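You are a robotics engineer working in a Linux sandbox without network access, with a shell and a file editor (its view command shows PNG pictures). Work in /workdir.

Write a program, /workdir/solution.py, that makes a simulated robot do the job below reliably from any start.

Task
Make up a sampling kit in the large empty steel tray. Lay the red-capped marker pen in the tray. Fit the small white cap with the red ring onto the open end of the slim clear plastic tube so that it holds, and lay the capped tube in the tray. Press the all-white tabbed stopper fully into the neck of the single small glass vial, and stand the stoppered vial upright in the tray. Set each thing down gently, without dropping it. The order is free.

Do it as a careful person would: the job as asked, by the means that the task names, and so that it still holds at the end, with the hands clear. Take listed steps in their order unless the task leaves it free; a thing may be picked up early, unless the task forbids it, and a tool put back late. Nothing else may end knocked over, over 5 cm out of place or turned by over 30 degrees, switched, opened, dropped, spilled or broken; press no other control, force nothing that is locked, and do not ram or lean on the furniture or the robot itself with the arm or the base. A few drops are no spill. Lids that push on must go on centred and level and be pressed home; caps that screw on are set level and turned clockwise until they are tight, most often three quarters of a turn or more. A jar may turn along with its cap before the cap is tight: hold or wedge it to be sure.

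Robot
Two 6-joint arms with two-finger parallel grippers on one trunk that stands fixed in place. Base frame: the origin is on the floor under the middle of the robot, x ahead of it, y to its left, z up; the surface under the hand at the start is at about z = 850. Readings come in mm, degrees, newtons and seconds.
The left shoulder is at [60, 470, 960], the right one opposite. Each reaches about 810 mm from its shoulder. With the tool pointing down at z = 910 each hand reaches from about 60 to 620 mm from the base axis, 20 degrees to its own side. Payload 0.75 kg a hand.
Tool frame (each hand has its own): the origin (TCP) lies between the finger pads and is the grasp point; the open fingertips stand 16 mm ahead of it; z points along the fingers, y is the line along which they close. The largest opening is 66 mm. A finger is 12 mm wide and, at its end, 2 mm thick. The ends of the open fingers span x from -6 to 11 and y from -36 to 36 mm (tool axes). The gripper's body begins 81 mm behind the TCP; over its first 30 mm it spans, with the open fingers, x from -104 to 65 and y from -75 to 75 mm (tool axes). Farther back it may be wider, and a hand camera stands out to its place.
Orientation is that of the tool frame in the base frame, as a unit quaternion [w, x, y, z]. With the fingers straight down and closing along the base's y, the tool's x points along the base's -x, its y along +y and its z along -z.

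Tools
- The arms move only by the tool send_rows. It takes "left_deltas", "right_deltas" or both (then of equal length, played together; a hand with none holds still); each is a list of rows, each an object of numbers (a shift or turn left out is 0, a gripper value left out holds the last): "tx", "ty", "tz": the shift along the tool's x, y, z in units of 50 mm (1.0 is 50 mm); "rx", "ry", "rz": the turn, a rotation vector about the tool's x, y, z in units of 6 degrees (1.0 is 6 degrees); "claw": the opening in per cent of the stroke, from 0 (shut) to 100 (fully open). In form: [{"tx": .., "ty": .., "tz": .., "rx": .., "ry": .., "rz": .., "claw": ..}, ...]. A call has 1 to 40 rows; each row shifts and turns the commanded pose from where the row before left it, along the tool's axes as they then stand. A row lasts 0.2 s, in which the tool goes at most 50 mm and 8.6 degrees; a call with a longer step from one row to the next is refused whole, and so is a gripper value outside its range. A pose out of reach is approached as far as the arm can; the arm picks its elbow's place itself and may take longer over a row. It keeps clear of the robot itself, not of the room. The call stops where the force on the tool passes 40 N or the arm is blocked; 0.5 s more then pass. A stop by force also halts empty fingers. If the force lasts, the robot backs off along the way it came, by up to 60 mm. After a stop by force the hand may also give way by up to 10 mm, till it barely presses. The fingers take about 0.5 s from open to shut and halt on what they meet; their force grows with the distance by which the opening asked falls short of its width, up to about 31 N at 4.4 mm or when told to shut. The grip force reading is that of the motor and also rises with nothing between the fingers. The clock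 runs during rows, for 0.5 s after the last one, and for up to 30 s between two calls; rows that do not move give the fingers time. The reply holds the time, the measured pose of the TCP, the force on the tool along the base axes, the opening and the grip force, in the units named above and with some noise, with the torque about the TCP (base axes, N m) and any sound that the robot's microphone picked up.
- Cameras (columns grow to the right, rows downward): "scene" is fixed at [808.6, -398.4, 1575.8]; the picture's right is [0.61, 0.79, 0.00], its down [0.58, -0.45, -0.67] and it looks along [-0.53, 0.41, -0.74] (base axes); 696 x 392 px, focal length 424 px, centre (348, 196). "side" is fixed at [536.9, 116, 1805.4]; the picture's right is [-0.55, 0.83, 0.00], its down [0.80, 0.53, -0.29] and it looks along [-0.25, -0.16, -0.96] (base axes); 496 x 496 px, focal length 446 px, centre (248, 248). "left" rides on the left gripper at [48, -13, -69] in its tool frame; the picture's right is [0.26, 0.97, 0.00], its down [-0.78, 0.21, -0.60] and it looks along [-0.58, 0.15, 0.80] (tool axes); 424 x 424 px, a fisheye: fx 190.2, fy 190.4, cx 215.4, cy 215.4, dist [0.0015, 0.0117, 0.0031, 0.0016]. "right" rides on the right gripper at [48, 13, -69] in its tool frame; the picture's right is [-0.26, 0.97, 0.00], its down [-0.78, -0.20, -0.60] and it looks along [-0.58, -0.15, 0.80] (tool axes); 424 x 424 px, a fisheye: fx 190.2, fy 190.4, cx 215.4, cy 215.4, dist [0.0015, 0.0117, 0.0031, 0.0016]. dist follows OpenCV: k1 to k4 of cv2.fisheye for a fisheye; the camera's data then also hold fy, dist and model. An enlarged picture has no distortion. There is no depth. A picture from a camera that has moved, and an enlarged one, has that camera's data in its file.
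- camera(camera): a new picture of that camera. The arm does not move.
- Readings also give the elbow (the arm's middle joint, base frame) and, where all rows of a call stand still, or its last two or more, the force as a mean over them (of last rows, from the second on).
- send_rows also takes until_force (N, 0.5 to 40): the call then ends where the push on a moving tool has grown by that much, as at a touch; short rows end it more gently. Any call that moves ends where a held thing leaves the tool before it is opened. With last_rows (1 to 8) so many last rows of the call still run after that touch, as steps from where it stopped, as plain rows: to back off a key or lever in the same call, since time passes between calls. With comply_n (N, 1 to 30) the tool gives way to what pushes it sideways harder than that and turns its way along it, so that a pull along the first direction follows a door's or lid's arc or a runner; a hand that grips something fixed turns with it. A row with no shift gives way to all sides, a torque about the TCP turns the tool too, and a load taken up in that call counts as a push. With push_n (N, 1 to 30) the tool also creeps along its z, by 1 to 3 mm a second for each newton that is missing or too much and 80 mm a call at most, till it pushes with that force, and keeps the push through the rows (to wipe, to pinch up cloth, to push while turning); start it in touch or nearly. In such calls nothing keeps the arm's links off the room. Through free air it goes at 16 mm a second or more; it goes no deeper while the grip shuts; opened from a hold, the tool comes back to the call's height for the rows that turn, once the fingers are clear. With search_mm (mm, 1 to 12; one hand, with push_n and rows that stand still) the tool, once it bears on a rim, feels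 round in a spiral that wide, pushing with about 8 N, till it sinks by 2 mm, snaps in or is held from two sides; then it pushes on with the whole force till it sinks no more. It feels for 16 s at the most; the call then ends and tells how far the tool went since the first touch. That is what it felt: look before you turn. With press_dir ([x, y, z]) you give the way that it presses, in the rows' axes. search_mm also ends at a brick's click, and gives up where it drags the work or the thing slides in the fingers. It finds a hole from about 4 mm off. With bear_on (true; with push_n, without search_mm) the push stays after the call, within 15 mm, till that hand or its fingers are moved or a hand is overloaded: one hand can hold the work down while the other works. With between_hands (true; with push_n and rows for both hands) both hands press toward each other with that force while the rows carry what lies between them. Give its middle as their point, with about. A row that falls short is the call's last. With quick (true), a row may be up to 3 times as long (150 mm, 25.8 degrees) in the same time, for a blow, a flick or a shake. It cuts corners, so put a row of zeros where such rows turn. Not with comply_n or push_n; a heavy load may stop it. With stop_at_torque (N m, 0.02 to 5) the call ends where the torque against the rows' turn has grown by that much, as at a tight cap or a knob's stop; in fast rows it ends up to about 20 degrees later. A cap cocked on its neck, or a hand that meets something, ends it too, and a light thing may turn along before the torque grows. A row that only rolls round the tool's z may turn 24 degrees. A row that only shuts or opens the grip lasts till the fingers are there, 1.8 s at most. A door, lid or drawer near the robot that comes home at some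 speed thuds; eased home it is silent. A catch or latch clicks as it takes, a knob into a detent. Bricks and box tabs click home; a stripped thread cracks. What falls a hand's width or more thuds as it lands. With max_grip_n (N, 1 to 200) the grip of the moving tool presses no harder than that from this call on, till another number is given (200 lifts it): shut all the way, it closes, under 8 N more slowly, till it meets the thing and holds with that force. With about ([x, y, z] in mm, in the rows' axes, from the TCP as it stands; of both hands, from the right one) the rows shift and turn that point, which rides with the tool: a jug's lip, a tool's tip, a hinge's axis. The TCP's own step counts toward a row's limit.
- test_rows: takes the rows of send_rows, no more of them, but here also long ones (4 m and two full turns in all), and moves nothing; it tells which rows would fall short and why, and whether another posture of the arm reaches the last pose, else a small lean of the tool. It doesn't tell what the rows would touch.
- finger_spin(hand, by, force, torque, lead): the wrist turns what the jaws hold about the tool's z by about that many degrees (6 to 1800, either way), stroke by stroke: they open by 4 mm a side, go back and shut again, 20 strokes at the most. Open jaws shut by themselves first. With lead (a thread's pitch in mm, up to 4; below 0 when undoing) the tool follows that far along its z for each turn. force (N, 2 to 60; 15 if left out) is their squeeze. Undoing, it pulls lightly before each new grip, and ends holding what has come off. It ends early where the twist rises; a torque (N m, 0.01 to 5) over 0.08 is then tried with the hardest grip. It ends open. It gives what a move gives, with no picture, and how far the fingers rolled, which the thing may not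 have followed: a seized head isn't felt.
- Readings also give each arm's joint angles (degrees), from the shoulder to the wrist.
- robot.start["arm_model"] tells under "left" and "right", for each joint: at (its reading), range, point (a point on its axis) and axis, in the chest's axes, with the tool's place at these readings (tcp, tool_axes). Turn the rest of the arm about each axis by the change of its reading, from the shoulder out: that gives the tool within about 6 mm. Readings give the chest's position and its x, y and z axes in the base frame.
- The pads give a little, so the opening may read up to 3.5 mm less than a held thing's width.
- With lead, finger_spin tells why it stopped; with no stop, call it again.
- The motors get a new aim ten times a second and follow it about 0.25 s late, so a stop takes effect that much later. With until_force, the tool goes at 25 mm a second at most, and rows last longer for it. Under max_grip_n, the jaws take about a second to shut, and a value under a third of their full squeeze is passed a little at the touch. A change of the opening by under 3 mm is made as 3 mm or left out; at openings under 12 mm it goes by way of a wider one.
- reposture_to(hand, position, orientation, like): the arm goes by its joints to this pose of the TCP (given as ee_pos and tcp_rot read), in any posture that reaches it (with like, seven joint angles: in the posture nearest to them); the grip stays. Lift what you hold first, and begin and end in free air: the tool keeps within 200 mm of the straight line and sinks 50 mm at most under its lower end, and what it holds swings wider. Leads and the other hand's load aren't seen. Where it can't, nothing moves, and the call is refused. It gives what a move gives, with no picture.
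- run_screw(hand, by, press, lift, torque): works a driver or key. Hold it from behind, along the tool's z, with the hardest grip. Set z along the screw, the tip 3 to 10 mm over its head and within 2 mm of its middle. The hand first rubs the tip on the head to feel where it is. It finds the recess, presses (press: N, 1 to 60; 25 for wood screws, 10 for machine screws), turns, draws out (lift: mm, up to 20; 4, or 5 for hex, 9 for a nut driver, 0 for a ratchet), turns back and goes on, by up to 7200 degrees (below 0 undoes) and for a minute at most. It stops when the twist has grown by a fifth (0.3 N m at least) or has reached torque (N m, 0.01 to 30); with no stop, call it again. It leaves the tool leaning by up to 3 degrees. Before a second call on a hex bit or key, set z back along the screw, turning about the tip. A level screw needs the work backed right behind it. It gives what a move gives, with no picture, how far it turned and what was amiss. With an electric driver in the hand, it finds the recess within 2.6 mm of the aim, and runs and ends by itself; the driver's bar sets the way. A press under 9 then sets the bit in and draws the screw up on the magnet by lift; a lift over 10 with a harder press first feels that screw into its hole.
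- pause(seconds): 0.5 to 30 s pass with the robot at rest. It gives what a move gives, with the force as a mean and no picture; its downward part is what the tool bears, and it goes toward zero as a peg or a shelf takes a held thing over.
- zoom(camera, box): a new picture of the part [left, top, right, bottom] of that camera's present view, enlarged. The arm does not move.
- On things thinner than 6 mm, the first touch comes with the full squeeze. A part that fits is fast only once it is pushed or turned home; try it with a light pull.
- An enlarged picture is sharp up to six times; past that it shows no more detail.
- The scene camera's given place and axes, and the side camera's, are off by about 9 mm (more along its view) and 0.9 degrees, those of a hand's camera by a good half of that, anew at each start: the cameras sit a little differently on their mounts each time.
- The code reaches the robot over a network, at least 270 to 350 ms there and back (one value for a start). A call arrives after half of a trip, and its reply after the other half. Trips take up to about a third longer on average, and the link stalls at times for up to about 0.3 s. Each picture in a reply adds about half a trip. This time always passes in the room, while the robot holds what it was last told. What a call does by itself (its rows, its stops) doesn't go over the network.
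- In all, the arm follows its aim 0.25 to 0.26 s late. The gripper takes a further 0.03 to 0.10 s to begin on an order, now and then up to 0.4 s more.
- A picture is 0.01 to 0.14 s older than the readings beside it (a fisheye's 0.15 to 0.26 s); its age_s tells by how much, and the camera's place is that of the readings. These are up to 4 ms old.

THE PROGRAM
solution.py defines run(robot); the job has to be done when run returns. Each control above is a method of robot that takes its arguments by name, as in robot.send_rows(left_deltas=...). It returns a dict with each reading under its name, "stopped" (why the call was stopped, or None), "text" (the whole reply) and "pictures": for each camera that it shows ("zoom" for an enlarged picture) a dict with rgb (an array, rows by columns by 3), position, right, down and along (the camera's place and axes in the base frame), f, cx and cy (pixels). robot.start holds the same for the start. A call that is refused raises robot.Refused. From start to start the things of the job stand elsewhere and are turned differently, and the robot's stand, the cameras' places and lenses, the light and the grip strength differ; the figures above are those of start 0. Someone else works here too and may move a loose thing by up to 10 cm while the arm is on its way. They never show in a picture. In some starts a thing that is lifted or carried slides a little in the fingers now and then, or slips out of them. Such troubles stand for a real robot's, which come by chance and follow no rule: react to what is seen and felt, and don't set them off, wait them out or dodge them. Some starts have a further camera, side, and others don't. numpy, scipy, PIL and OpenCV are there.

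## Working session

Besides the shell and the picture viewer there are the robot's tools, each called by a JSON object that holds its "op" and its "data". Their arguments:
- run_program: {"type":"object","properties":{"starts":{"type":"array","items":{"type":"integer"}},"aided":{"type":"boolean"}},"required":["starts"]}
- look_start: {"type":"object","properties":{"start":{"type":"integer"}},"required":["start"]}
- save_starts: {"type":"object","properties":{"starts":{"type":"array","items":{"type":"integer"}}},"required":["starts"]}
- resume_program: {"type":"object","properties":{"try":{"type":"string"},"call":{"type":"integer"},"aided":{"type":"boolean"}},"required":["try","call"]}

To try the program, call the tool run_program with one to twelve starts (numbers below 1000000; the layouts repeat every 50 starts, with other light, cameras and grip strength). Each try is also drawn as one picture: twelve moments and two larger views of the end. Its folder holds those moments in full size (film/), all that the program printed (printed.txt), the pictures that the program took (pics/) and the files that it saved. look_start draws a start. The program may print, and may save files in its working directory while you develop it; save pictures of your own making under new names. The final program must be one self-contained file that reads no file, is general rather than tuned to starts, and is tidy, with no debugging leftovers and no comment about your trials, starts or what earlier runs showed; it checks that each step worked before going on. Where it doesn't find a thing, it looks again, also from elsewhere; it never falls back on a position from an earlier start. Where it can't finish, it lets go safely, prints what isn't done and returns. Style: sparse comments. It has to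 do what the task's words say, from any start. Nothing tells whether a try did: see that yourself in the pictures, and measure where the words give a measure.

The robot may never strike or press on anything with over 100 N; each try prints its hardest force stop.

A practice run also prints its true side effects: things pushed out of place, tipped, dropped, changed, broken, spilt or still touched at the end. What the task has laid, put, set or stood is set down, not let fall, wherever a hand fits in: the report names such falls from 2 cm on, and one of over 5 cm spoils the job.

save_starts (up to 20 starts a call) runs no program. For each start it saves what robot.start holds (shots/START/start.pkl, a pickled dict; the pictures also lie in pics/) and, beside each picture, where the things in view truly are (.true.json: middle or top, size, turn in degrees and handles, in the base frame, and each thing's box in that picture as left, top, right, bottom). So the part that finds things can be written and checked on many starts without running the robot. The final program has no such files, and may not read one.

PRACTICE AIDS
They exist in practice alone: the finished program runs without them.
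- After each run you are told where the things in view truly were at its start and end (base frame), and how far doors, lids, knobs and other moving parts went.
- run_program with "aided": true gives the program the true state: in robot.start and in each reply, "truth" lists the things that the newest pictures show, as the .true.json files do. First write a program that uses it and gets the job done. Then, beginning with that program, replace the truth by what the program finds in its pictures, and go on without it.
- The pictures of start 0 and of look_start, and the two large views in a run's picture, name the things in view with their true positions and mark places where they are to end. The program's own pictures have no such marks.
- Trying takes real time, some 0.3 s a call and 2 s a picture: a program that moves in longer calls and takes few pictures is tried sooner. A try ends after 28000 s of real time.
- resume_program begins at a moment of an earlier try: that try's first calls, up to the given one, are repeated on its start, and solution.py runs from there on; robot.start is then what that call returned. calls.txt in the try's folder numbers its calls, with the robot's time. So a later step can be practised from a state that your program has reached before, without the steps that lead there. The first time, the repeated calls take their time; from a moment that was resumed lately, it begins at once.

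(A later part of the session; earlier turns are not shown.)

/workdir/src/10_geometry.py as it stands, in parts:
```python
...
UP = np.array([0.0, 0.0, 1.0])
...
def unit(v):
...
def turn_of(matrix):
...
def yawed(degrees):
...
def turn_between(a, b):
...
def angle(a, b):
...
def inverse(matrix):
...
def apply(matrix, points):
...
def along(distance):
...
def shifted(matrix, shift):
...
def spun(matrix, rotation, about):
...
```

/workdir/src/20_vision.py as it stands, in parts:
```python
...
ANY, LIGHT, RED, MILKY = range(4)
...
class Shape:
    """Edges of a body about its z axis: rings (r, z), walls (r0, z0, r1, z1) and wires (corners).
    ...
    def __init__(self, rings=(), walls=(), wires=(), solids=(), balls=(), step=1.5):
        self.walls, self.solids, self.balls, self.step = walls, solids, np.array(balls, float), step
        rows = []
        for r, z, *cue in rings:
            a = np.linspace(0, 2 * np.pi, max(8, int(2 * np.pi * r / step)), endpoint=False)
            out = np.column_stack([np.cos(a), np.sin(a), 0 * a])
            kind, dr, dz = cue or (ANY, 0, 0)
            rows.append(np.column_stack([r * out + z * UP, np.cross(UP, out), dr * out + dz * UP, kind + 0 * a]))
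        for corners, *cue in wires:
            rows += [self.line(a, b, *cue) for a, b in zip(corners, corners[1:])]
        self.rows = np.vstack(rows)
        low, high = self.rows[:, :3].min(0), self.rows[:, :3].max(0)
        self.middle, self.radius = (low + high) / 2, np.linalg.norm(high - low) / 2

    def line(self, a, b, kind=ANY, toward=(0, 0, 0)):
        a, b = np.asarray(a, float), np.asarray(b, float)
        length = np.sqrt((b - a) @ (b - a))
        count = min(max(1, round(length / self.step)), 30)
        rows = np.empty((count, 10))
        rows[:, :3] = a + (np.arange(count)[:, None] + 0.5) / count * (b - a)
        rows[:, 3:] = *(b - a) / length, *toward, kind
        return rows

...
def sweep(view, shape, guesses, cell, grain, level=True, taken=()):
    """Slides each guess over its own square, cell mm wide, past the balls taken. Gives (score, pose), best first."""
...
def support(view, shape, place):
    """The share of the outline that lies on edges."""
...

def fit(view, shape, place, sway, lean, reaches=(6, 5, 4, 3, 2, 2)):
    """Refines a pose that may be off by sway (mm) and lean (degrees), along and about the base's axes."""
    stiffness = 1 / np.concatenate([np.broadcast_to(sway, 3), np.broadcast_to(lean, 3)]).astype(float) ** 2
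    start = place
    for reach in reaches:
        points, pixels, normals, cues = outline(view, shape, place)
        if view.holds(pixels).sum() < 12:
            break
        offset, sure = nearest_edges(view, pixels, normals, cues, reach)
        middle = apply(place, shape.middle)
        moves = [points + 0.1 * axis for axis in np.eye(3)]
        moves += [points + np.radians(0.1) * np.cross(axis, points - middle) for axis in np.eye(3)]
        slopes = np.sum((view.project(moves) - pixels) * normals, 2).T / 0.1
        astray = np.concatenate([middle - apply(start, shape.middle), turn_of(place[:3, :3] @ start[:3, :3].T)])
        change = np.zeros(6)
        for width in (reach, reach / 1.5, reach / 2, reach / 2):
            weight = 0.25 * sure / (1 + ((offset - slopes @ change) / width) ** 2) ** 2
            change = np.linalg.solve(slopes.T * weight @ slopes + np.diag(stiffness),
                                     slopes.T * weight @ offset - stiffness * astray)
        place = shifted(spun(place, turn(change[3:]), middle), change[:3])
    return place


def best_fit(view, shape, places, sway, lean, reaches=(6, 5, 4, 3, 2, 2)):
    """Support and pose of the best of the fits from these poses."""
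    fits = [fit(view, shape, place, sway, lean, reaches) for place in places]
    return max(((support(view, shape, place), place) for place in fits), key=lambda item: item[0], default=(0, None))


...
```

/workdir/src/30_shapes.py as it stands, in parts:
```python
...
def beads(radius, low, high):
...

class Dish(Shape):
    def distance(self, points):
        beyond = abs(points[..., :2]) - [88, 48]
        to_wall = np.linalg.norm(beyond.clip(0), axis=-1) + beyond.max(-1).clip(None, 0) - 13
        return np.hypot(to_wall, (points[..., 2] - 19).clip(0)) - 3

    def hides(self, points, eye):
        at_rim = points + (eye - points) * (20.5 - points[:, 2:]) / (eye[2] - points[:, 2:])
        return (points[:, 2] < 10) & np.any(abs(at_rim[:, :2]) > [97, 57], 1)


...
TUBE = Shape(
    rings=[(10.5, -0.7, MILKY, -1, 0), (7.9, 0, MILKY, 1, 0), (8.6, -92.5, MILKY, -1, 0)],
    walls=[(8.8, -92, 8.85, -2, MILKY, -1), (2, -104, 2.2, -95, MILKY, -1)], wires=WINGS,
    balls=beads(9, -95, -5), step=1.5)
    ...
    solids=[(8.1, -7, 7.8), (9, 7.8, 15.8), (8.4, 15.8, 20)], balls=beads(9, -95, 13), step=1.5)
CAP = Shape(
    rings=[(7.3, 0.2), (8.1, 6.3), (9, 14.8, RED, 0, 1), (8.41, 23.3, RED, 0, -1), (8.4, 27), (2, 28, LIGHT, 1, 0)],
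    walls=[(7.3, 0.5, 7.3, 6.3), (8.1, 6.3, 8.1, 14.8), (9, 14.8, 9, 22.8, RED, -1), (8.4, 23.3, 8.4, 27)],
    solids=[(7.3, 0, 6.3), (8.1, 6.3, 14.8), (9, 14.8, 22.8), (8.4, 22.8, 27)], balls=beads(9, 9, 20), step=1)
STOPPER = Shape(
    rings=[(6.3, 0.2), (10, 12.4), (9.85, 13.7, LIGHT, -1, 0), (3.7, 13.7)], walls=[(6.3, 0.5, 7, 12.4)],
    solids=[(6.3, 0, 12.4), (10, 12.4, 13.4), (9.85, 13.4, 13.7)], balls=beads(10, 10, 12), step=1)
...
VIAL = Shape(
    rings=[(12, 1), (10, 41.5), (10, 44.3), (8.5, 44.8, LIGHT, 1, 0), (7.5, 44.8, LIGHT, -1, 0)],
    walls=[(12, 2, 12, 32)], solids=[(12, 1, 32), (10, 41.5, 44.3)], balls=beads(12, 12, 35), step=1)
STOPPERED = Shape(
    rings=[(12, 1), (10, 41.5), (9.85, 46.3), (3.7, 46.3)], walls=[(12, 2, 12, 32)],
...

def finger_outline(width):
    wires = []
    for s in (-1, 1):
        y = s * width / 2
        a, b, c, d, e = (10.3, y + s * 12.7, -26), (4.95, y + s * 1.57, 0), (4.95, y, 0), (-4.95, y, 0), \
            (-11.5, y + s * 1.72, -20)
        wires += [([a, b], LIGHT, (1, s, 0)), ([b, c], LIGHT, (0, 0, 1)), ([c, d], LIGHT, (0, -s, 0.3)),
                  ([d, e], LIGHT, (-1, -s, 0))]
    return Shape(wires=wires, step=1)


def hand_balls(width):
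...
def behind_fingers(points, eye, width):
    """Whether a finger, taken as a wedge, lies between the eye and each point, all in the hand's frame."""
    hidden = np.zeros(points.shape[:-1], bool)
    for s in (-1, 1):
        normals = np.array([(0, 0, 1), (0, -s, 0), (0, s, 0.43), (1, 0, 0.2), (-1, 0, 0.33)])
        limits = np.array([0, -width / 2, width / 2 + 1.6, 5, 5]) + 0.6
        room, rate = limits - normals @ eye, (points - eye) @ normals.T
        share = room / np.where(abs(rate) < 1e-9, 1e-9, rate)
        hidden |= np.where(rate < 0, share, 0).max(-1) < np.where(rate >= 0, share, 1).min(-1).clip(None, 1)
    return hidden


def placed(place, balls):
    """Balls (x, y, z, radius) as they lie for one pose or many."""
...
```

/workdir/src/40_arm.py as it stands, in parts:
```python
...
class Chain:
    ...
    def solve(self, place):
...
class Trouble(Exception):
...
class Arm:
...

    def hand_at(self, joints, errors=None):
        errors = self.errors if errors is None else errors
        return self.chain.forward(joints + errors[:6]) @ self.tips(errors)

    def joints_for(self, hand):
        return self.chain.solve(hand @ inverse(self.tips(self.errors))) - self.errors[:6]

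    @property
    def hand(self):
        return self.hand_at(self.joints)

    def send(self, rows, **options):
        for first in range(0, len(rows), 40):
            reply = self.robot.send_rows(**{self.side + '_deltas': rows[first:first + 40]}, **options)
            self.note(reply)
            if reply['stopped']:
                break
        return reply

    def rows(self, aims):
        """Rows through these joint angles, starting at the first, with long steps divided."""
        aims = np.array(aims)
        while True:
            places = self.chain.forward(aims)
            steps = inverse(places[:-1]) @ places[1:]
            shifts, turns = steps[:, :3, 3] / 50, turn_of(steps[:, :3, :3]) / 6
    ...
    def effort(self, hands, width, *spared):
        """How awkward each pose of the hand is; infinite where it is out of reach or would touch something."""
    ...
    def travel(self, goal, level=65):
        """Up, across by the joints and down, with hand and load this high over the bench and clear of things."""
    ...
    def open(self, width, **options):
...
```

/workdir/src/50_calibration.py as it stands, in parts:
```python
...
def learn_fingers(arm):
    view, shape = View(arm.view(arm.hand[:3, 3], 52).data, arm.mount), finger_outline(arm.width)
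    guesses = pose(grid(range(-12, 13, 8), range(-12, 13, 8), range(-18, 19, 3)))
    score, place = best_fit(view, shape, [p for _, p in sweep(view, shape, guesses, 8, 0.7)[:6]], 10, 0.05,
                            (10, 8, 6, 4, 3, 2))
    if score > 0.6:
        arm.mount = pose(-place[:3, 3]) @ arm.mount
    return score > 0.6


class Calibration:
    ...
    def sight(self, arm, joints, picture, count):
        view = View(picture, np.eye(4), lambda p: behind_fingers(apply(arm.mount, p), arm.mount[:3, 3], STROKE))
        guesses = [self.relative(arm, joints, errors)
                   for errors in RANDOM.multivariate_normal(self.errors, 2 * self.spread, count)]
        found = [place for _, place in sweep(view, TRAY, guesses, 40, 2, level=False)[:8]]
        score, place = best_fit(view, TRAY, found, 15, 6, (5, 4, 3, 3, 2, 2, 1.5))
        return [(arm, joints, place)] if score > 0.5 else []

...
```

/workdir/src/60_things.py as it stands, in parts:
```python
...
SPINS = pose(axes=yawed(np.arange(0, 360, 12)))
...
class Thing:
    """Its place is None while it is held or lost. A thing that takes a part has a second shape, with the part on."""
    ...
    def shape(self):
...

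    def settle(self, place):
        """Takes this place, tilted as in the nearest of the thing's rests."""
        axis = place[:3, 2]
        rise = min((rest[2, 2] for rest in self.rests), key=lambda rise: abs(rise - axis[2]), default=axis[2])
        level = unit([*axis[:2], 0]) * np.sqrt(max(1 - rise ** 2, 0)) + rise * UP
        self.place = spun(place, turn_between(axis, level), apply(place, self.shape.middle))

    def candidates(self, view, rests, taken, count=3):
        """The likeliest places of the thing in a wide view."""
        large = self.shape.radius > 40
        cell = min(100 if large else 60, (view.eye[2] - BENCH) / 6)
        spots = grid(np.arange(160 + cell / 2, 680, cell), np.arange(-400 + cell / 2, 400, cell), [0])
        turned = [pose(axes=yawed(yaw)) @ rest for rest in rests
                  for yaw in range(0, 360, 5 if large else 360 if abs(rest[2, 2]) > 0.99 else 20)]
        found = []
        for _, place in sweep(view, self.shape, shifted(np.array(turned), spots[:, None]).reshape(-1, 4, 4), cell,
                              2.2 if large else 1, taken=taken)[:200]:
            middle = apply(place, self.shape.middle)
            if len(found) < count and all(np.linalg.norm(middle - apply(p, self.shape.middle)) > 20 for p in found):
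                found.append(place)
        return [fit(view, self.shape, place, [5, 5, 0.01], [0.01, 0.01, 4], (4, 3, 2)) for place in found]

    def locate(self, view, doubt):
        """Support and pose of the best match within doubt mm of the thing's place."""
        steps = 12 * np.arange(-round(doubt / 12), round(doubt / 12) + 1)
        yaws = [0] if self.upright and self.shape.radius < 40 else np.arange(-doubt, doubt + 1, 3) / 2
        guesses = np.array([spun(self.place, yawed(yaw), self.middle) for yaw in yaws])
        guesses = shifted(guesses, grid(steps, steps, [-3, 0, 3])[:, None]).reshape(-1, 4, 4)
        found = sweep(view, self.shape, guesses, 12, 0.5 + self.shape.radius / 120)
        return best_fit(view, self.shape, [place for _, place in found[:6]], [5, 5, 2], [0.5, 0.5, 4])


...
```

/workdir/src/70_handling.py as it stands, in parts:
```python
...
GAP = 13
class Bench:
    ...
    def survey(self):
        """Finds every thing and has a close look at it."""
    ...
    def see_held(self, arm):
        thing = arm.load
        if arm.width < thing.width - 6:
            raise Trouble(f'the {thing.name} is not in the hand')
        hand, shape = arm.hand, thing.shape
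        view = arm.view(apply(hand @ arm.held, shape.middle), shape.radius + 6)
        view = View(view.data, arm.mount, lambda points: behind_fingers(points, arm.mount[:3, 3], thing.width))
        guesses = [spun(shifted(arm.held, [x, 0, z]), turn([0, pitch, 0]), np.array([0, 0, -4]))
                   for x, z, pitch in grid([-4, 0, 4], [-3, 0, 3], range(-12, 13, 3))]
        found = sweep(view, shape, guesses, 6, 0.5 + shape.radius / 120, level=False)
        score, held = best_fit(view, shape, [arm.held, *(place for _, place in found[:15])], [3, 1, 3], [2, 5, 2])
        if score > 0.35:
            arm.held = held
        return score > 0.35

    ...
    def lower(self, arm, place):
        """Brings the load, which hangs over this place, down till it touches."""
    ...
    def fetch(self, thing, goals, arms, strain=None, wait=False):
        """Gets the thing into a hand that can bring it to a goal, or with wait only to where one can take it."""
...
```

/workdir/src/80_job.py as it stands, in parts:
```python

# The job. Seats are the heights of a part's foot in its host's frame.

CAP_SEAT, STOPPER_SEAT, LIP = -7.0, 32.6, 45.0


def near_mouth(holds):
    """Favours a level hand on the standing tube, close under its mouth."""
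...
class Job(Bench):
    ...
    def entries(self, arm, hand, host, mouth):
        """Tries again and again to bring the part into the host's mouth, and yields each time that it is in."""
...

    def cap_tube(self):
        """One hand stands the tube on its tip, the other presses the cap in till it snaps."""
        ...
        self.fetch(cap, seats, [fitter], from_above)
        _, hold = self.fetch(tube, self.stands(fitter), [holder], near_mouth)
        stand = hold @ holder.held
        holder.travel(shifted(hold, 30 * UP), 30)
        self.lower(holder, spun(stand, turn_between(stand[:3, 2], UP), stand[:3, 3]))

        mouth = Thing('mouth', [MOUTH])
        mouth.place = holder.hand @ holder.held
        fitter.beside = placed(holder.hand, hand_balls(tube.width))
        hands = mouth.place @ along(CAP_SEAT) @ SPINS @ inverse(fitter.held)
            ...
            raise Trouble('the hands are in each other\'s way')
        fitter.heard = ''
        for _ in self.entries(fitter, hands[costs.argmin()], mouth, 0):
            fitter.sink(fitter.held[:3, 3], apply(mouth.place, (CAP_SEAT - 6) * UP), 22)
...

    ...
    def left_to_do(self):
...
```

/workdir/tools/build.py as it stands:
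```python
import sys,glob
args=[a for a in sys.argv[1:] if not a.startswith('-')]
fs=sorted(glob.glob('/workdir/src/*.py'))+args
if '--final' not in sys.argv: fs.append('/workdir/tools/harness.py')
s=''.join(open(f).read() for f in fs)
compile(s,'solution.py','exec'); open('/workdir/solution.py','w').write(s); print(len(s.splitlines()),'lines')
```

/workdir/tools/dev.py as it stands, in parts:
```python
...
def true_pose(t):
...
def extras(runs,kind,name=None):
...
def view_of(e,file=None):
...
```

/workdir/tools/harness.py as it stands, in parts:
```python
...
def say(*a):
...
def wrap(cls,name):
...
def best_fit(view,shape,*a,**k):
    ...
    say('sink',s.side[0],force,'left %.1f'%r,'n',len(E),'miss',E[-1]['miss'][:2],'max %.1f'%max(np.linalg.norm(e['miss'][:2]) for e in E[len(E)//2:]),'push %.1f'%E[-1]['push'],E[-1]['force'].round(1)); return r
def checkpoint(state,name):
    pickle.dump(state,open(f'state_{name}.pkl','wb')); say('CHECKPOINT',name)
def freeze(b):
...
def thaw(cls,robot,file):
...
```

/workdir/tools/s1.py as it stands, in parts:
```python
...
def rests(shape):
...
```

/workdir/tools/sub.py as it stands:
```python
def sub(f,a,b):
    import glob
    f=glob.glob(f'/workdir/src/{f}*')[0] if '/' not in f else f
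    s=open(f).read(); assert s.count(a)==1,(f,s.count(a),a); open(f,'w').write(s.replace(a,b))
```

View /workdir/v/a.png

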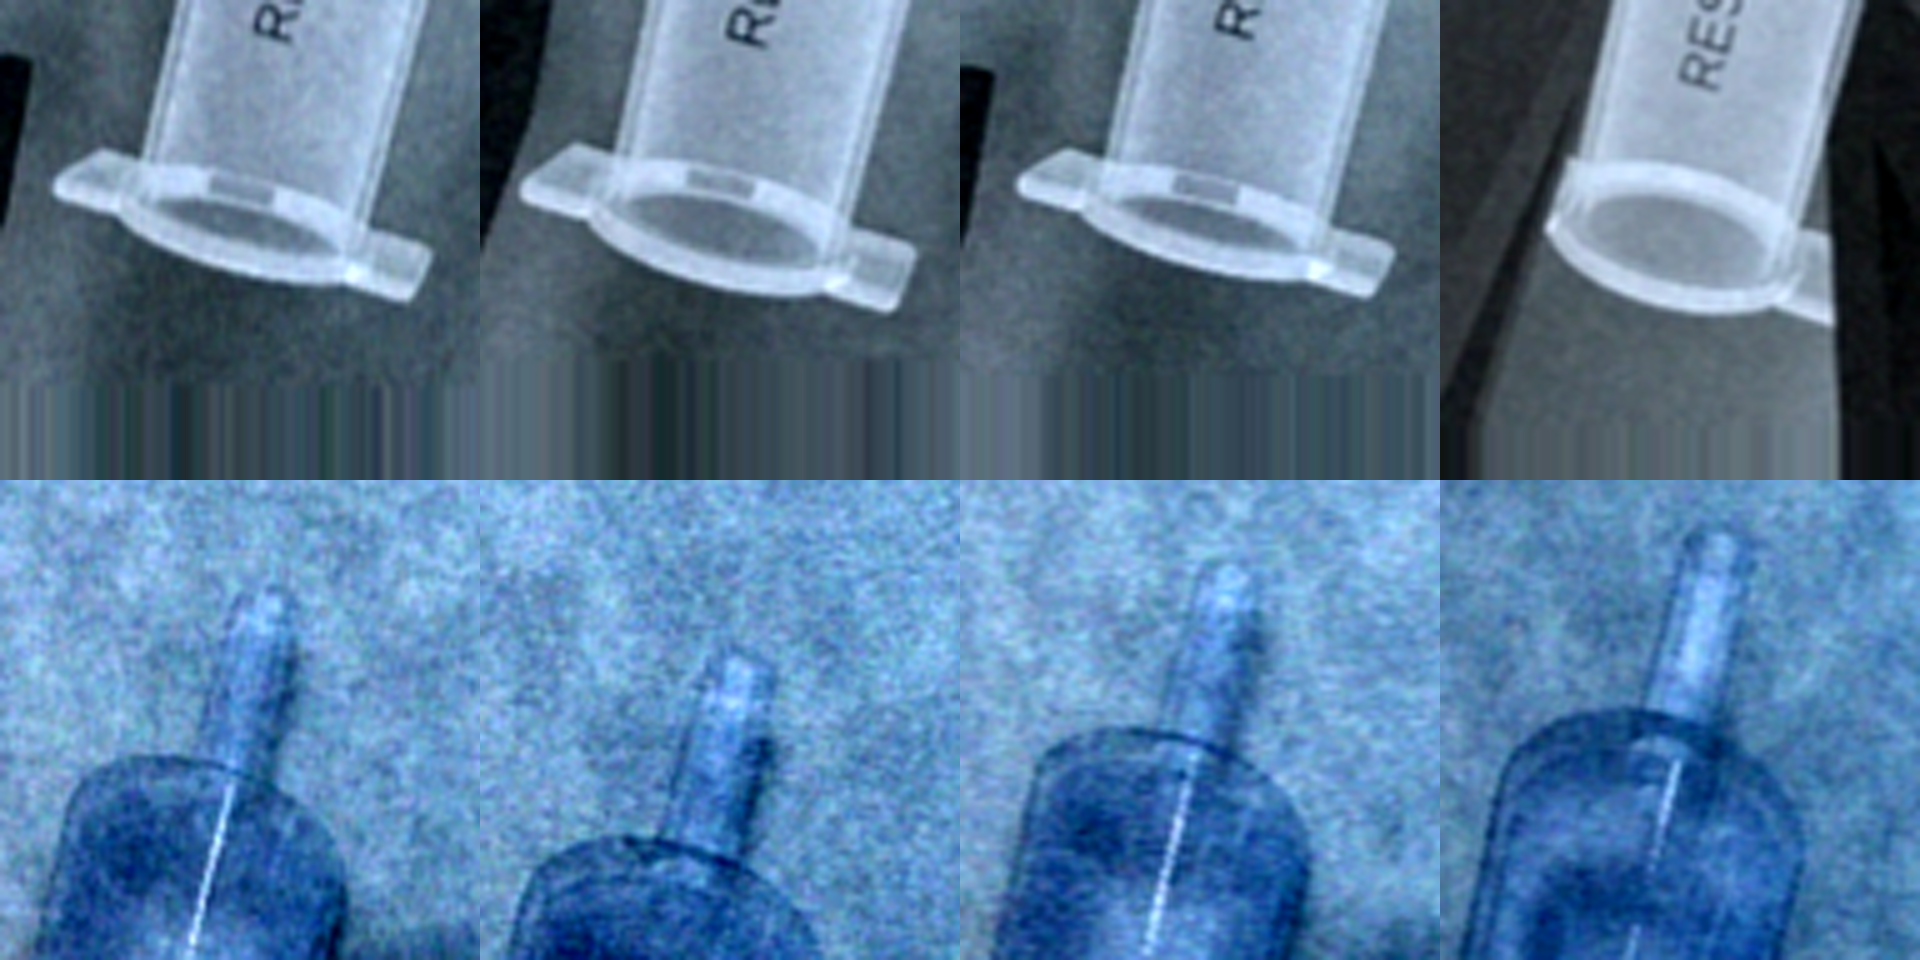

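```bash
cd /workdir && python3 - <<'E'
import sys; sys.path.insert(0,'tools')
from sub import sub
sub('30','''np.array([(0, 0, 1), (0, -s, 0), (0, s, 0.43)''','''np.array([(0, 0, 1), (0, -s, -0.086), (0, s, 0.43)''')
sub('20','''def fit(view, shape, place, sway, lean, reaches=(6, 5, 4, 3, 2, 2)):
    """Refines a pose that may be off by sway (mm) and lean (degrees), along and about the base's axes."""
    stiffness = 1 / np.concatenate([np.broadcast_to(sway, 3), np.broadcast_to(lean, 3)]).astype(float) ** 2
    start = place
''','''def astray(shape, place, start):
    return np.append(apply(place - start, shape.middle), turn_of(place[:3, :3] @ start[:3, :3].T))


def fit(view, shape, place, doubt, reaches=(6, 5, 4, 3, 2, 2)):
    """Refines a pose that may be off by doubt: along the three axes in mm, then about them in degrees."""
    stiffness, start = 1 / np.square(doubt), place
''')
sub('20','''        astray = np.concatenate([middle - apply(start, shape.middle), turn_of(place[:3, :3] @ start[:3, :3].T)])
        change = np.zeros(6)
''','''        change, pull = np.zeros(6), stiffness * astray(shape, place, start)
''')
sub('20','''np.linalg.solve(slopes.T * weight @ slopes + np.diag(stiffness),
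                                     slopes.T * weight @ offset - stiffness * astray)''','''np.linalg.solve(slopes.T * weight @ slopes + np.diag(stiffness), slopes.T * weight @ offset - pull)''')
sub('20','''def best_fit(view, shape, places, sway, lean, reaches=(6, 5, 4, 3, 2, 2)):
    """Support and pose of the best of the fits from these poses."""
    fits = [fit(view, shape, place, sway, lean, reaches) for place in places]
    return max(((support(view, shape, place), place) for place in fits), key=lambda item: item[0], default=(0, None))
''','''def best_fit(view, shape, places, doubt, reaches=(6, 5, 4, 3, 2, 2), expected=None):
    """Support and pose of the best of the fits from these poses. Those near an expected pose are favoured."""
    def merit(item):
        off = 0 if expected is None else astray(shape, item[1], expected) / doubt
        return item[0] - 0.04 * np.log1p(np.sum(np.square(off)))

    fits = [fit(view, shape, place, doubt, reaches) for place in places]
    return max(((support(view, shape, place), place) for place in fits), key=merit, default=(0, None))
''')
sub('50','''[p for _, p in sweep(view, shape, guesses, 8, 0.7)[:6]], 10, 0.05,
                            (10, 8, 6, 4, 3, 2))''','''[p for _, p in sweep(view, shape, guesses, 8, 0.7)[:6]],
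                            [10] * 3 + [0.05] * 3, (10, 8, 6, 4, 3, 2))''')
sub('50','''found, 15, 6, (5''','''found, [15] * 3 + [6] * 3, (5''')
sub('60','''[5, 5, 0.01], [0.01, 0.01, 4], (4, 3, 2)''','''[5, 5, 0.01, 0.01, 0.01, 4], (4, 3, 2)''')
sub('60','''        guesses = np.array([spun(self.place, yawed(yaw), self.middle) for yaw in yaws])
''','''        expected = self.place if self.rest is None else shifted(
            self.place, (apply(self.rest, self.shape.middle) - self.middle) * UP)
        guesses = np.array([spun(expected, yawed(yaw), self.middle) for yaw in yaws])
''')
sub('60','''        return best_fit(view, self.shape, [place for _, place in found[:6]], [5, 5, 2], [0.5, 0.5, 4])
''','''        return best_fit(view, self.shape, [self.place, *(place for _, place in found[:8])],
                        [doubt, doubt, 2, 0.5, 0.5, 4 + doubt / 4], expected=expected)
''')
sub('60','''    def settle(self, place):
        """Takes this place, tilted as in the nearest of the thing's rests."""
        axis = place[:3, 2]
        rise = min((rest[2, 2] for rest in self.rests), key=lambda rise: abs(rise - axis[2]), default=axis[2])
        level = unit([*axis[:2], 0]) * np.sqrt(max(1 - rise ** 2, 0)) + rise * UP
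        self.place = spun(place, turn_between(axis, level), apply(place, self.shape.middle))
''','''    @property
    def rest(self):
        return min(self.rests, key=lambda rest: abs(rest[2, 2] - self.place[2, 2]), default=None)

    def settle(self, place):
        """Takes this place, tilted as in the nearest of the thing's rests."""
        self.place, axis = place, place[:3, 2]
        if self.rests:
            level = unit([*axis[:2], 0]) * abs(self.rest[0, 2]) + self.rest[2, 2] * UP
            self.place = spun(place, turn_between(axis, level), self.middle)
''')
sub('70','''[arm.held, *(place for _, place in found[:15])], [3, 1, 3], [2, 5, 2])''','''[arm.held, *(place for _, place in found[:12])], [2, 1, 2, 2, 2.5, 2],
                               expected=arm.held)''')
E
cd tools && cat > t4.py <<'E'
from dev import *
runs=glob.glob('../runs/02[1236]_start1')
E=list(extras(runs,'look','tube')); V=[view_of(e) for e in E]
def tube(zs=-92.5,t=2,rs=8.6,wx=5.5,wy=14.5,solid=True,cue=MILKY,tip=True,wz=-.7,inner=True,r=8.85):
    W=[([(x, s * 9.5, wz), (x, s * wy, wz)], cue, (-x / wx, 0, 0)) for s in (-1, 1) for x in (-wx, wx)] + [([(-wx, s * wy, wz), (wx, s * wy, wz)], cue, (0, -s, 0)) for s in (-1, 1)]
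    return Shape(rings=[(10.5,0,cue,-1,-1),(10.5,-t,cue,-1,1),(rs,zs,cue,-1,0.5)]+[(8.85,-.5,cue,1,0)]*inner+[(2,-104,cue,-1,.5)]*tip,
      walls=[(r,zs+.5,r,-t,cue,-1),(2,-104,2.2,zs-2.5,cue,-1)],wires=W,solids=[(10.5,-t,0),(rs,zs,-t),(2,-104,zs)] if solid else [],balls=beads(9,-95,-5))
def ev(tag,S):
    out=[]
    for e,v in zip(E,V):
        t=true_pose(e['truth']); p0=shifted(t,[1,-3.3,0])
        s,p=best_fit(v,S,[shifted(p0,[x,0,z]) for x in (-2,0,2) for z in (-2,0,2)],[3,3,2,.5,.5,2]); out.append([s,*(apply(p-t,[0,0,-52]))])
    out=np.array(out); print(tag,out.mean(0),out.std(0),out[:,0])
ev('old',TUBE)
for zs in (-94,-92.5,-91,-89.5,-88): ev(zs,tube(zs))
ev('nosolid',tube(-91,solid=False)); ev('any',tube(-91,cue=ANY)); ev('t1.3',tube(-91,t=1.3)); ev('noinner',tube(-91,inner=False)); ev('r8.6',tube(-91,r=8.6))
E
python3 t4.py
```

```text
old [ 0.43  1.3  -3.35  0.28] [0.05 0.83 0.4  1.18] [0.42 0.41 0.42 0.4  0.4  0.42 0.56 0.42]
-94 [ 0.55  1.61 -3.15  1.56] [0.04 0.7  0.42 2.35] [0.54 0.54 0.55 0.52 0.54 0.52 0.65 0.53]
-92.5 [ 0.56  1.14 -3.33  0.52] [0.05 0.66 0.46 1.79] [0.54 0.55 0.54 0.53 0.53 0.54 0.68 0.54]
-91 [ 0.56  1.41 -3.29  1.55] [0.05 0.44 0.4  1.12] [0.55 0.56 0.56 0.54 0.53 0.54 0.68 0.54]
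-89.5 [ 0.56  1.81 -3.19  2.61] [0.04 0.27 0.31 0.8 ] [0.56 0.57 0.56 0.55 0.53 0.54 0.65 0.54]
-88 [ 0.56  1.93 -3.14  2.82] [0.03 0.15 0.32 0.69] [0.57 0.57 0.56 0.54 0.54 0.55 0.63 0.54]
nosolid [ 0.46  0.95 -3.39  0.17] [0.04 0.62 0.38 1.44] [0.44 0.44 0.46 0.44 0.43 0.44 0.55 0.45]
any [ 0.68  1.59 -3.24  1.93] [0.02 0.14 0.34 0.38] [0.66 0.69 0.65 0.69 0.68 0.69 0.7  0.65]
t1.3 [ 0.51  1.2  -3.36  0.68] [0.05 0.55 0.38 0.98] [0.5  0.51 0.5  0.49 0.47 0.49 0.65 0.49]
noinner [ 0.56  1.41 -3.29  1.55] [0.05 0.44 0.4  1.12] [0.55 0.56 0.56 0.54 0.53 0.54 0.68 0.54]
r8.6 [ 0.55  1.28 -3.34  1.14] [0.04 0.43 0.41 1.19] [0.53 0.54 0.55 0.51 0.51 0.52 0.64 0.54]
```

```bash
cd /workdir/tools && sed -i '/^ev(/d;/^for zs/d' t4.py && cat >> t4.py <<'E'
for zs in (-94,-92.5,-91,-89.5,-88): ev(zs,tube(zs,cue=ANY))
for k in (dict(t=1.5),dict(t=2.5),dict(r=8.7),dict(r=9),dict(rs=8.2),dict(rs=8.85),dict(wx=4.5),dict(wx=6.5),dict(wy=14),dict(wy=15),dict(wz=-1.2),dict(tip=False)): ev(k,tube(-91,cue=ANY,**k))
E
python3 t4.py | cut -c1-90
```

```text
-94 [ 0.62  1.93 -3.18  2.4 ] [0.02 0.14 0.34 1.45] [0.63 0.62 0.6  0.62 0.62 0.62 0.66 0.
-92.5 [ 0.65  1.   -3.36  0.1 ] [0.03 0.32 0.4  0.3 ] [0.63 0.65 0.61 0.65 0.66 0.65 0.7  
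-91 [ 0.68  1.59 -3.24  1.93] [0.02 0.14 0.34 0.38] [0.66 0.69 0.65 0.69 0.68 0.69 0.7  0.
-89.5 [ 0.67  2.09 -3.16  3.51] [0.02 0.29 0.3  0.75] [0.67 0.68 0.66 0.68 0.68 0.68 0.67 
-88 [ 0.64  2.31 -3.13  4.02] [0.01 0.36 0.29 0.59] [0.63 0.65 0.62 0.64 0.64 0.64 0.65 0.
{'t': 1.5} [ 0.64  1.72 -3.25  1.63] [0.03 0.28 0.35 0.2 ] [0.61 0.64 0.61 0.64 0.63 0.66 
{'t': 2.5} [ 0.66  1.44 -3.21  2.18] [0.02 0.12 0.32 0.43] [0.65 0.67 0.64 0.66 0.67 0.66 
{'r': 8.7} [ 0.64  1.59 -3.18  2.  ] [0.02 0.14 0.31 0.39] [0.62 0.64 0.62 0.64 0.64 0.65 
{'r': 9} [ 0.67  1.59 -3.29  1.88] [0.01 0.14 0.37 0.35] [0.67 0.69 0.65 0.69 0.68 0.69 0.
{'rs': 8.2} [ 0.68  1.68 -3.22  2.27] [0.02 0.12 0.33 0.45] [0.67 0.68 0.65 0.69 0.68 0.69
{'rs': 8.85} [ 0.67  1.54 -3.25  1.76] [0.02 0.15 0.34 0.34] [0.66 0.68 0.63 0.67 0.67 0.6
{'wx': 4.5} [ 0.67  1.56 -3.24  2.  ] [0.02 0.14 0.34 0.38] [0.65 0.69 0.65 0.68 0.67 0.69
{'wx': 6.5} [ 0.67  1.6  -3.23  1.95] [0.02 0.14 0.34 0.37] [0.66 0.67 0.64 0.67 0.68 0.68
{'wy': 14} [ 0.67  1.58 -3.25  1.92] [0.03 0.14 0.34 0.38] [0.63 0.67 0.63 0.68 0.67 0.68 
{'wy': 15} [ 0.7   1.59 -3.25  1.92] [0.01 0.13 0.34 0.39] [0.69 0.71 0.68 0.71 0.71 0.72 
{'wz': -1.2} [ 0.69  1.62 -3.24  1.86] [0.02 0.26 0.35 0.21] [0.67 0.69 0.66 0.7  0.69 0.7
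{'tip': False} [ 0.69  1.58 -3.24  1.93] [0.02 0.14 0.34 0.39] [0.68 0.71 0.67 0.7  0.7  0
```

```bash
cd /workdir && cat tools/s5.py tools/s6.py; ls runs/010_start0 runs/011_start21 | head -30; python3 - <<'E'
import sys; sys.path.insert(0,'tools')
from sub import sub
s=open('src/30_shapes.py').read()
a=s.index('WINGS = '); b=s.index('CAP = Shape(')
s=s[:a]+'''TUBE = clear_tube(ANY)
TUBE.from_afar = clear_tube(MILKY)
MOUTH = Shape(rings=[(10.5, 0, MILKY, -1, 0), (8.85, -0.5, MILKY, 1, 0)], balls=beads(9, -9, -5), step=1)
'''+s[b:]
a=s.index('STOPPERED = '); b=s.index('\n\ndef finger_outline')
s=s[:a]+'''CAP_SEAT, STOPPER_SEAT, LIP = -7.0, 32.6, 45.0
CAPPED, STOPPERED = TUBE.with_part(CAP, CAP_SEAT), VIAL.with_part(STOPPER, STOPPER_SEAT)
'''+s[b:]
s=s.replace('''class Dish(Shape):''','''def clear_tube(cue):
    wings = [([(x, s * 9.5, -1), (x, s * 14.8, -1)], cue, (-x / 5.5, 0, 0)) for s in (-1, 1) for x in (-5.5, 5.5)]
    wings += [([(-5.5, s * 14.8, -1), (5.5, s * 14.8, -1)], cue, (0, -s, 0)) for s in (-1, 1)]
    return Shape(
        rings=[(10.5, 0, cue, -1, -1), (10.5, -2, cue, -1, 1), (8.6, -91.5, cue, -1, 0.5)], wires=wings,
        walls=[(8.85, -91, 8.85, -2, cue, -1), (2, -104, 2.2, -94, cue, -1)],
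        solids=[(10.5, -2, 0), (8.6, -91.5, -2), (2, -104, -91.5)], balls=beads(9, -95, -5))


class Dish(Shape):''')
open('src/30_shapes.py','w').write(s)
sub('20','''        self.walls, self.solids, self.balls, self.step = walls, solids, np.array(balls, float), step
''','''        self.rings, self.walls, self.wires, self.solids = rings, walls, wires, solids
        self.balls, self.step, self.from_afar = np.array(balls, float), step, self
''')
sub('20','''    def line(self, a, b''','''    def with_part(self, part, seat):
        return Shape(self.rings + [(r, z + seat, *cue) for r, z, *cue in part.rings],
                     self.walls + [(r0, z0 + seat, r1, z1 + seat, *cue) for r0, z0, r1, z1, *cue in part.walls],
                     self.wires, self.solids + [(r, z0 + seat, z1 + seat) for r, z0, z1 in part.solids],
                     [*self.balls, *(part.balls + [0, 0, seat, 0])], self.step)

    def line(self, a, b''')
sub('60','''        large = self.shape.radius > 40
''','''        shape, large = self.shape.from_afar, self.shape.radius > 40
''')
s=open('src/60_things.py').read()
a=s.index('        found = []\n        for _, place in sweep'); b=s.index('    def locate')
s=s[:a]+s[a:b].replace('self.shape','shape')+s[b:]
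open('src/60_things.py','w').write(s)
sub('80','''# The job. Seats are the heights of a part's foot in its host's frame.

CAP_SEAT, STOPPER_SEAT, LIP = -7.0, 32.6, 45.0


def''','''# The job.

def''')
E
```

```text
from s3 import *
which=sys.argv[1].split(',')
for run in sys.argv[2:]:
    v,T=overview(run); things=things_of_the_job(); o=[]; t0=time.time()
    for t in things:
        m=apply(T[t.name],t.shape.middle)
        taken=np.vstack([[0,0,0,0]]+[placed(x.place,x.shape.balls) for x in things if x.place is not None])
        if t.name in which or which==['all']:
            C=t.candidates(v,t.rests[:1],taken,4)
            ok=[np.linalg.norm(apply(p,t.shape.middle)-m)<35 and (t.name=='tray' or angle(p[:3,2],T[t.name][:3,2])<15) for p in C]
            o.append(t.name+' '+' '.join('%.2f%s'%(sweep(v,t.shape,[p],8,2.2 if t.shape.radius>40 else 1)[0][0],'*' if k else '') for p,k in zip(C,ok)))
            if any(ok): t.place=C[ok.index(True)]
        if t.place is None:
            t.place=sweep(v,t.shape,[spun(T[t.name],yawed(a),m) for a in range(-6,7,2)],50,1)[0][1]
    print(run[5:],' | '.join(o),round(time.time()-t0))
from s3 import *
ims=[]
for run,name in (('012_start0','vial'),('012_start3','tube'),('011_start21','tube')):
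    v,T=overview('runs/'+run); things=things_of_the_job()
    for t in things:
        m=apply(T[t.name],t.shape.middle)
        taken=np.vstack([[0,0,0,0]]+[placed(x.place,x.shape.balls) for x in things if x.place is not None])
        r=sweep(v,t.shape,[spun(T[t.name],yawed(a),m) for a in range(-6,7,2)],50,1 if t.shape.radius<40 else 2.2); t.place=r[0][1]
        if t.name==name:
            C=t.candidates(v,t.rests[:1],taken,1); print(r[0][0],sweep(v,t.shape,C,10,1 if t.shape.radius<40 else 2.2)[0][0])
            v.data['rgb']=v.data['rgb'].astype(np.uint8)
            ims+=[draw(v,[(t.shape,t.place)],4,.8),draw(v,[(t.shape,C[0])],4,.8)]; break
mont(ims,6,'v/a.png',260)
runs/010_start0:
calls.txt
film
film.png
log.pkl
pics
printed.txt
solution.py

runs/011_start21:
calls.txt
film
film.png
log.pkl
pics
printed.txt
solution.py
```

```bash
cd /workdir && cat tools/s3.py; export PYTHONPATH=tools; R="runs/010_start0 runs/010_start16 runs/010_start2 runs/010_start7 runs/011_start0 runs/011_start16 runs/011_start2 runs/011_start21 runs/011_start4 runs/011_start7 runs/012_start0 runs/012_start1 runs/012_start2 runs/012_start3"; sed -i 's/sweep(v,t.shape,\[p\],8/sweep(v,t.shape.from_afar,[p],8/' tools/s5.py; python3 tools/s5.py tube $R > /tmp/milky.txt & sed 's/^which=/TUBE.from_afar=TUBE\nwhich=/' tools/s5.py > tools/s5b.py; python3 tools/s5b.py tube $R > /tmp/any.txt; wait; paste /tmp/milky.txt /tmp/any.txt
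```

```text
from dev import *
def overview(run):
    r=Replay(run); T={SHORT[n]:true_pose(t) for n,t in true_things(r.L[0][2]).items() if n in SHORT}
    if '011' in run:
        import itertools
        lens=r.start['pictures']['scene']; ts=[load(f) for f in r.tiles]; cx=max(t['cx'] for t in ts); cy=max(t['cy'] for t in ts)
        W=int(max(cx-t['cx'] for t in ts))+696; H=int(max(cy-t['cy'] for t in ts))+392; tot=np.zeros((H,W,4),np.float32)
        fade=np.outer(*(np.minimum(np.arange(1,n+1),np.arange(n,0,-1)).clip(0,30) for n in (392,696)))
        for t in ts:
            g=3*lens['f']/t['f']; tot+=cv2.warpAffine(np.dstack([t['rgb']*fade[...,None],fade]).astype(np.float32),np.array([[g,0,cx-g*t['cx']],[0,g,cy-g*t['cy']]]),(W,H))
        return View({**lens,'rgb':tot[...,:3]/(tot[...,3:]+1e-6),'f':3*lens['f'],'cx':cx,'cy':cy}),T
    return View(mosaic(r,'scene',REGION)),T
if __name__=='__main__':
  for run in sys.argv[1:]:
    v,T=overview(run); t=things_of_the_job()[5]; tp=T['tube']; m=apply(tp,TUBE.middle)
    G=[spun(tp,yawed(a),m) for a in range(-6,7,2)]
    p=sweep(v,TUBE,G,50,1)[0][1]; p=fit(v,TUBE,p,[5,5,.01],[.01,.01,4],(3,2,2))
    ax=apply(p,[[0,0,-15],[0,0,-80]]); px=v.project(ax); n=unit(px[1]-px[0])[::-1]*[1,-1]*v.scale(m)
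    S=np.linspace(px[0],px[1],60)[:,None]+np.array([-16,-13,-11,-7,-5,-3,-1,1,3,5,7,11,13,16])[:,None]*n
    pr=v.sample(v.planes,S).mean(0); pr-=pr[[0,-1]].mean(0)
    print(run,round(v.grain,4),round(support(v,TUBE,p),2),(apply(p,TUBE.middle)-m).round()); print((pr.T*1000).round().astype(int))Traceback (most recent call last):
  File "/workdir/tools/s5.py", line 1, in <module>
    from s3 import *
  File "/workdir/tools/s3.py", line 1, in <module>
    from dev import *
  File "/workdir/tools/dev.py", line 3, in <module>
    for _f in sorted(glob.glob('/workdir/src/*.py')): exec(compile(open(_f).read(),_f,'exec'),globals())
                                                      ~~~~^^^^^^^^^^^^^^^^^^^^^^^^^^^^^^^^^^^^^^^^^^^^^^
  File "/workdir/src/10_geometry.py", line 1, in <module>
    import cv2
ModuleNotFoundError: No module named 'cv2'
Traceback (most recent call last):
  File "/workdir/tools/s5b.py", line 1, in <module>
    from s3 import *
  File "/workdir/tools/s3.py", line 1, in <module>
    from dev import *
  File "/workdir/tools/dev.py", line 3, in <module>
    for _f in sorted(glob.glob('/workdir/src/*.py')): exec(compile(open(_f).read(),_f,'exec'),globals())
                                                      ~~~~^^^^^^^^^^^^^^^^^^^^^^^^^^^^^^^^^^^^^^^^^^^^^^
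  File "/workdir/src/10_geometry.py", line 1, in <module>
    import cv2
ModuleNotFoundError: No module named 'cv2'
```

```bash
cd /workdir && R="runs/010_start0 runs/010_start16 runs/010_start2 runs/010_start7 runs/011_start0 runs/011_start16 runs/011_start2 runs/011_start21 runs/011_start4 runs/011_start7 runs/012_start0 runs/012_start1 runs/012_start2 runs/012_start3"; python3 tools/s5.py tube $R > /tmp/milky.txt & python3 tools/s5b.py tube $R > /tmp/any.txt; wait; paste /tmp/milky.txt /tmp/any.txt
```

```text
Traceback (most recent call last):
  File "/workdir/tools/s5b.py", line 5, in <module>
    v,T=overview(run); things=things_of_the_job(); o=[]; t0=time.time()
        ~~~~~~~~^^^^^
  File "/workdir/tools/s3.py", line 12, in overview
    return View(mosaic(r,'scene',REGION)),T
                ~~~~~~^^^^^^^^^^^^^^^^^^
  File "/workdir/src/20_vision.py", line 281, in mosaic
    tile = robot.zoom(camera=camera, box=[int(v) for v in (*corner, *corner + size // 3)])['pictures']['zoom']
           ~~~~~~~~~~^^^^^^^^^^^^^^^^^^^^^^^^^^^^^^^^^^^^^^^^^^^^^^^^^^^^^^^^^^^^^^^^^^^^^
  File "/workdir/tools/dev.py", line 44, in zoom
    s.k+=1; return {'pictures':{'zoom':load(s.tiles[s.k-1])}}
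                                            ~~~~~~~^^^^^^^
IndexError: list index out of range
Traceback (most recent call last):
  File "/workdir/tools/s5.py", line 4, in <module>
    v,T=overview(run); things=things_of_the_job(); o=[]; t0=time.time()
        ~~~~~~~~^^^^^
  File "/workdir/tools/s3.py", line 12, in overview
    return View(mosaic(r,'scene',REGION)),T
                ~~~~~~^^^^^^^^^^^^^^^^^^
  File "/workdir/src/20_vision.py", line 281, in mosaic
    tile = robot.zoom(camera=camera, box=[int(v) for v in (*corner, *corner + size // 3)])['pictures']['zoom']
           ~~~~~~~~~~^^^^^^^^^^^^^^^^^^^^^^^^^^^^^^^^^^^^^^^^^^^^^^^^^^^^^^^^^^^^^^^^^^^^^
  File "/workdir/tools/dev.py", line 44, in zoom
    s.k+=1; return {'pictures':{'zoom':load(s.tiles[s.k-1])}}
                                            ~~~~~~~^^^^^^^
IndexError: list index out of range
```

```bash
cd /workdir && R="runs/011_start0 runs/011_start16 runs/011_start2 runs/011_start21 runs/011_start4 runs/011_start7 runs/012_start0 runs/012_start1 runs/012_start2 runs/012_start3"; python3 tools/s5.py tube $R > /tmp/milky.txt & python3 tools/s5b.py tube $R > /tmp/any.txt; wait; paste /tmp/milky.txt /tmp/any.txt
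```

```text
011_start0 tube 0.27* 0.24 0.06 0.08 21	011_start0 tube 0.21 0.22 0.14 0.11 21
011_start16 tube 0.33* 0.16 0.15 0.13 30	011_start16 tube 0.23 0.28 0.24 0.14 27
011_start2 tube 0.25* 0.19* 0.09 0.06 25	011_start2 tube 0.07 0.21 0.19 0.16 25
011_start21 tube 0.23* 0.12 0.20 0.16* 21	011_start21 tube 0.16 0.22* 0.20 0.16 19
011_start4 tube 0.24* 0.16 0.13 0.14 21	011_start4 tube 0.26* 0.21 0.20 0.17 22
011_start7 tube 0.22* 0.14* 0.08 0.13 20	011_start7 tube 0.23* 0.19 0.13 0.16 18
012_start0 tube 0.26* 0.25 0.19 0.06 22	012_start0 tube 0.15 0.18 0.22 0.10 23
012_start1 tube 0.24* 0.16 0.15* 0.17 23	012_start1 tube 0.18 0.18 0.16* 0.21 23
012_start2 tube 0.25* 0.18* 0.17 0.14 30	012_start2 tube 0.13 0.20 0.19 0.19 29
012_start3 tube 0.23* 0.16 0.09* 0.24 24	012_start3 tube 0.21* 0.15 0.14 0.13 26
```

```bash
cd /workdir && python3 - <<'E'
import sys; sys.path.insert(0,'tools')
from sub import sub
s=open('src/80_job.py').read()
a=s.index('        _, hold = self.fetch(tube, self.stands(fitter), [holder], near_mouth)'); b=s.index('        fitter.heard = ')
s=s[:a]+'''        self.fetch(tube, self.stands(fitter), [holder], near_mouth)
        stand, hold, hand = self.meeting(holder, fitter)
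        holder.travel(shifted(hold, 30 * UP), 30)
        self.lower(holder, stand)
        mouth = Thing('mouth', [MOUTH])
        mouth.place = holder.hand @ holder.held
        fitter.beside = placed(holder.hand, hand_balls(tube.width))
'''+s[b:]
s=s.replace('self.entries(fitter, hands[costs.argmin()], mouth, 0)','self.entries(fitter, hand, mouth, 0)')
s=s.replace('''    def cap_tube(self):''','''    def meeting(self, holder, fitter):
        """Where to stand the tube, and the poses of both hands there."""
        places, costs = self.stands(fitter)
        stands = (places[:, None] @ SPINS).reshape(-1, 4, 4)
        costs = holder.effort(stands @ inverse(holder.held), self.tube.width) + costs.repeat(len(SPINS))
        options = []
        for k in costs.argsort()[:60]:
            hold, hands = stands[k] @ inverse(holder.held), stands[k] @ along(CAP_SEAT) @ SPINS @ inverse(fitter.held)
            fitter.beside = placed(hold, hand_balls(self.tube.width))
            efforts = fitter.effort(hands, self.cap.width + GAP)
            options.append((costs[k] + efforts.min(), stands[k], hold, hands[efforts.argmin()]))
        cost, *poses = min(options, key=lambda option: option[0])
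        if not np.isfinite(cost):
            raise Trouble('the hands cannot meet')
        return poses

    def cap_tube(self):''')
open('src/80_job.py','w').write(s)
s=open('tools/harness.py').read()
s=s.replace("def checkpoint(","""@wrap(Job,'meeting')
def _(old,s,holder,fitter):
    r=old(s,holder,fitter); say('meeting',holder.side,r[0][:3,3],'tilt %.0f'%angle(r[1][:3,2],-UP),'cam up' if r[1][2,0]>0 else 'cam down',holder.joints_for(r[1]).round(),fitter.joints_for(r[2]).round()); return r
@wrap(Job,'left_to_do')
def _(old,s):
    r=old(s); k=5-len(r)
    if getattr(s,'_k',None)!=k: s._k=k; say('STEP',list(r)[:1]); checkpoint(freeze(s),str(k))
    return r
def checkpoint(""")
open('tools/harness.py','w').write(s)
E
cat > exp/e16.py <<'E'


def run(robot):
    b=thaw(Job,robot,'/workdir/runs/026_start1/state_1.pkl')
    try:
        while steps := b.left_to_do():
            next(iter(steps.values()))()
        b.survey(); say(list(b.left_to_do()))
    except Trouble as t: say('TROUBLE',t)
E
python3 tools/build.py exp/e16.py
```

```text
1384 lines
```

{"op": "resume_program", "data": {"try": "026_start1", "call": 158, "aided": true}}

```text
start 1: the program ran to its end; ended at 1182 s after 372 calls; force stops 0; side effects: none; picture: runs/027_start1/film.png
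truly, at the start (base frame, mm): marker pen middle [455.0, 56.0, 859.0], turned 164.0 degrees; steel instrument tray top [512.0, -124.0, 851.0], turned 54.0 degrees; plastic reservoir tube middle [298.0, 72.0, 859.0], turned -91.0 degrees; white tabbed stopper middle [267.0, -150.0, 860.0], turned 154.0 degrees; vial neck top [361.0, -216.0, 882.0], turned 41.0 degrees; empty glass vial middle [361.0, -216.0, 872.0], turned 41.0 degrees; red-ringed cap middle [250.0, -50.0, 864.0], turned -90.0 degrees; steel instrument tray middle [512.0, -124.0, 861.0], turned 54.0 degrees
truly, at the end (base frame, mm): marker pen middle [492.0, -119.0, 860.0], turned -127.0 degrees; steel instrument tray top [512.0, -124.0, 851.0], turned 54.0 degrees; plastic reservoir tube middle [525.0, -140.0, 861.0], turned -32.0 degrees; white tabbed stopper middle [565.0, -75.0, 894.0], turned 177.0 degrees; vial neck top [565.0, -75.0, 884.0], turned 86.0 degrees; empty glass vial middle [565.0, -75.0, 874.0], turned 86.0 degrees; steel instrument tray middle [512.0, -124.0, 861.0], turned 54.0 degrees; red-ringed cap middle [494.0, -190.0, 862.0], turned -32.0 degrees; lab balance tare button middle [691.0, 170.0, 911.0], slid to -0.0 (shut 0.0, open 2.0); lab balance side door middle [810.0, 128.0, 1042.0], slid to 0.0 (shut 0.0, open 108.0); tall carton middle [780.0, -410.0, 1004.0], turned -90.0 degrees; funnel middle [920.0, 30.0, 912.0], turned -90.0 degrees; balance pan middle [812.0, 230.0, 943.0], turned -90.0 degrees; lab beaker middle [970.0, -110.0, 897.0], turned -90.0 degrees; front carton flap middle [747.0, -410.0, 1168.0], turned to 104.0 degrees (shut 0.0, open 180.0)
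truly, parts that move: lab balance tare button slides from 0 (shut) to 2 (open) mm: -0 at the start, -0 to -0 on the way, -0 at the end; lab balance side door slides from 0 (shut) to 108 (open) mm: 0 at the start, 0 to 0 on the way, 0 at the end; front carton flap turns from 0 (shut) to 180 (open) degrees: 104 at the start, 104 to 104 on the way, 104 at the end; back carton flap turns from 0 (shut) to 180 (open) degrees: 104 at the start, 104 to 104 on the way, 104 at the end
```

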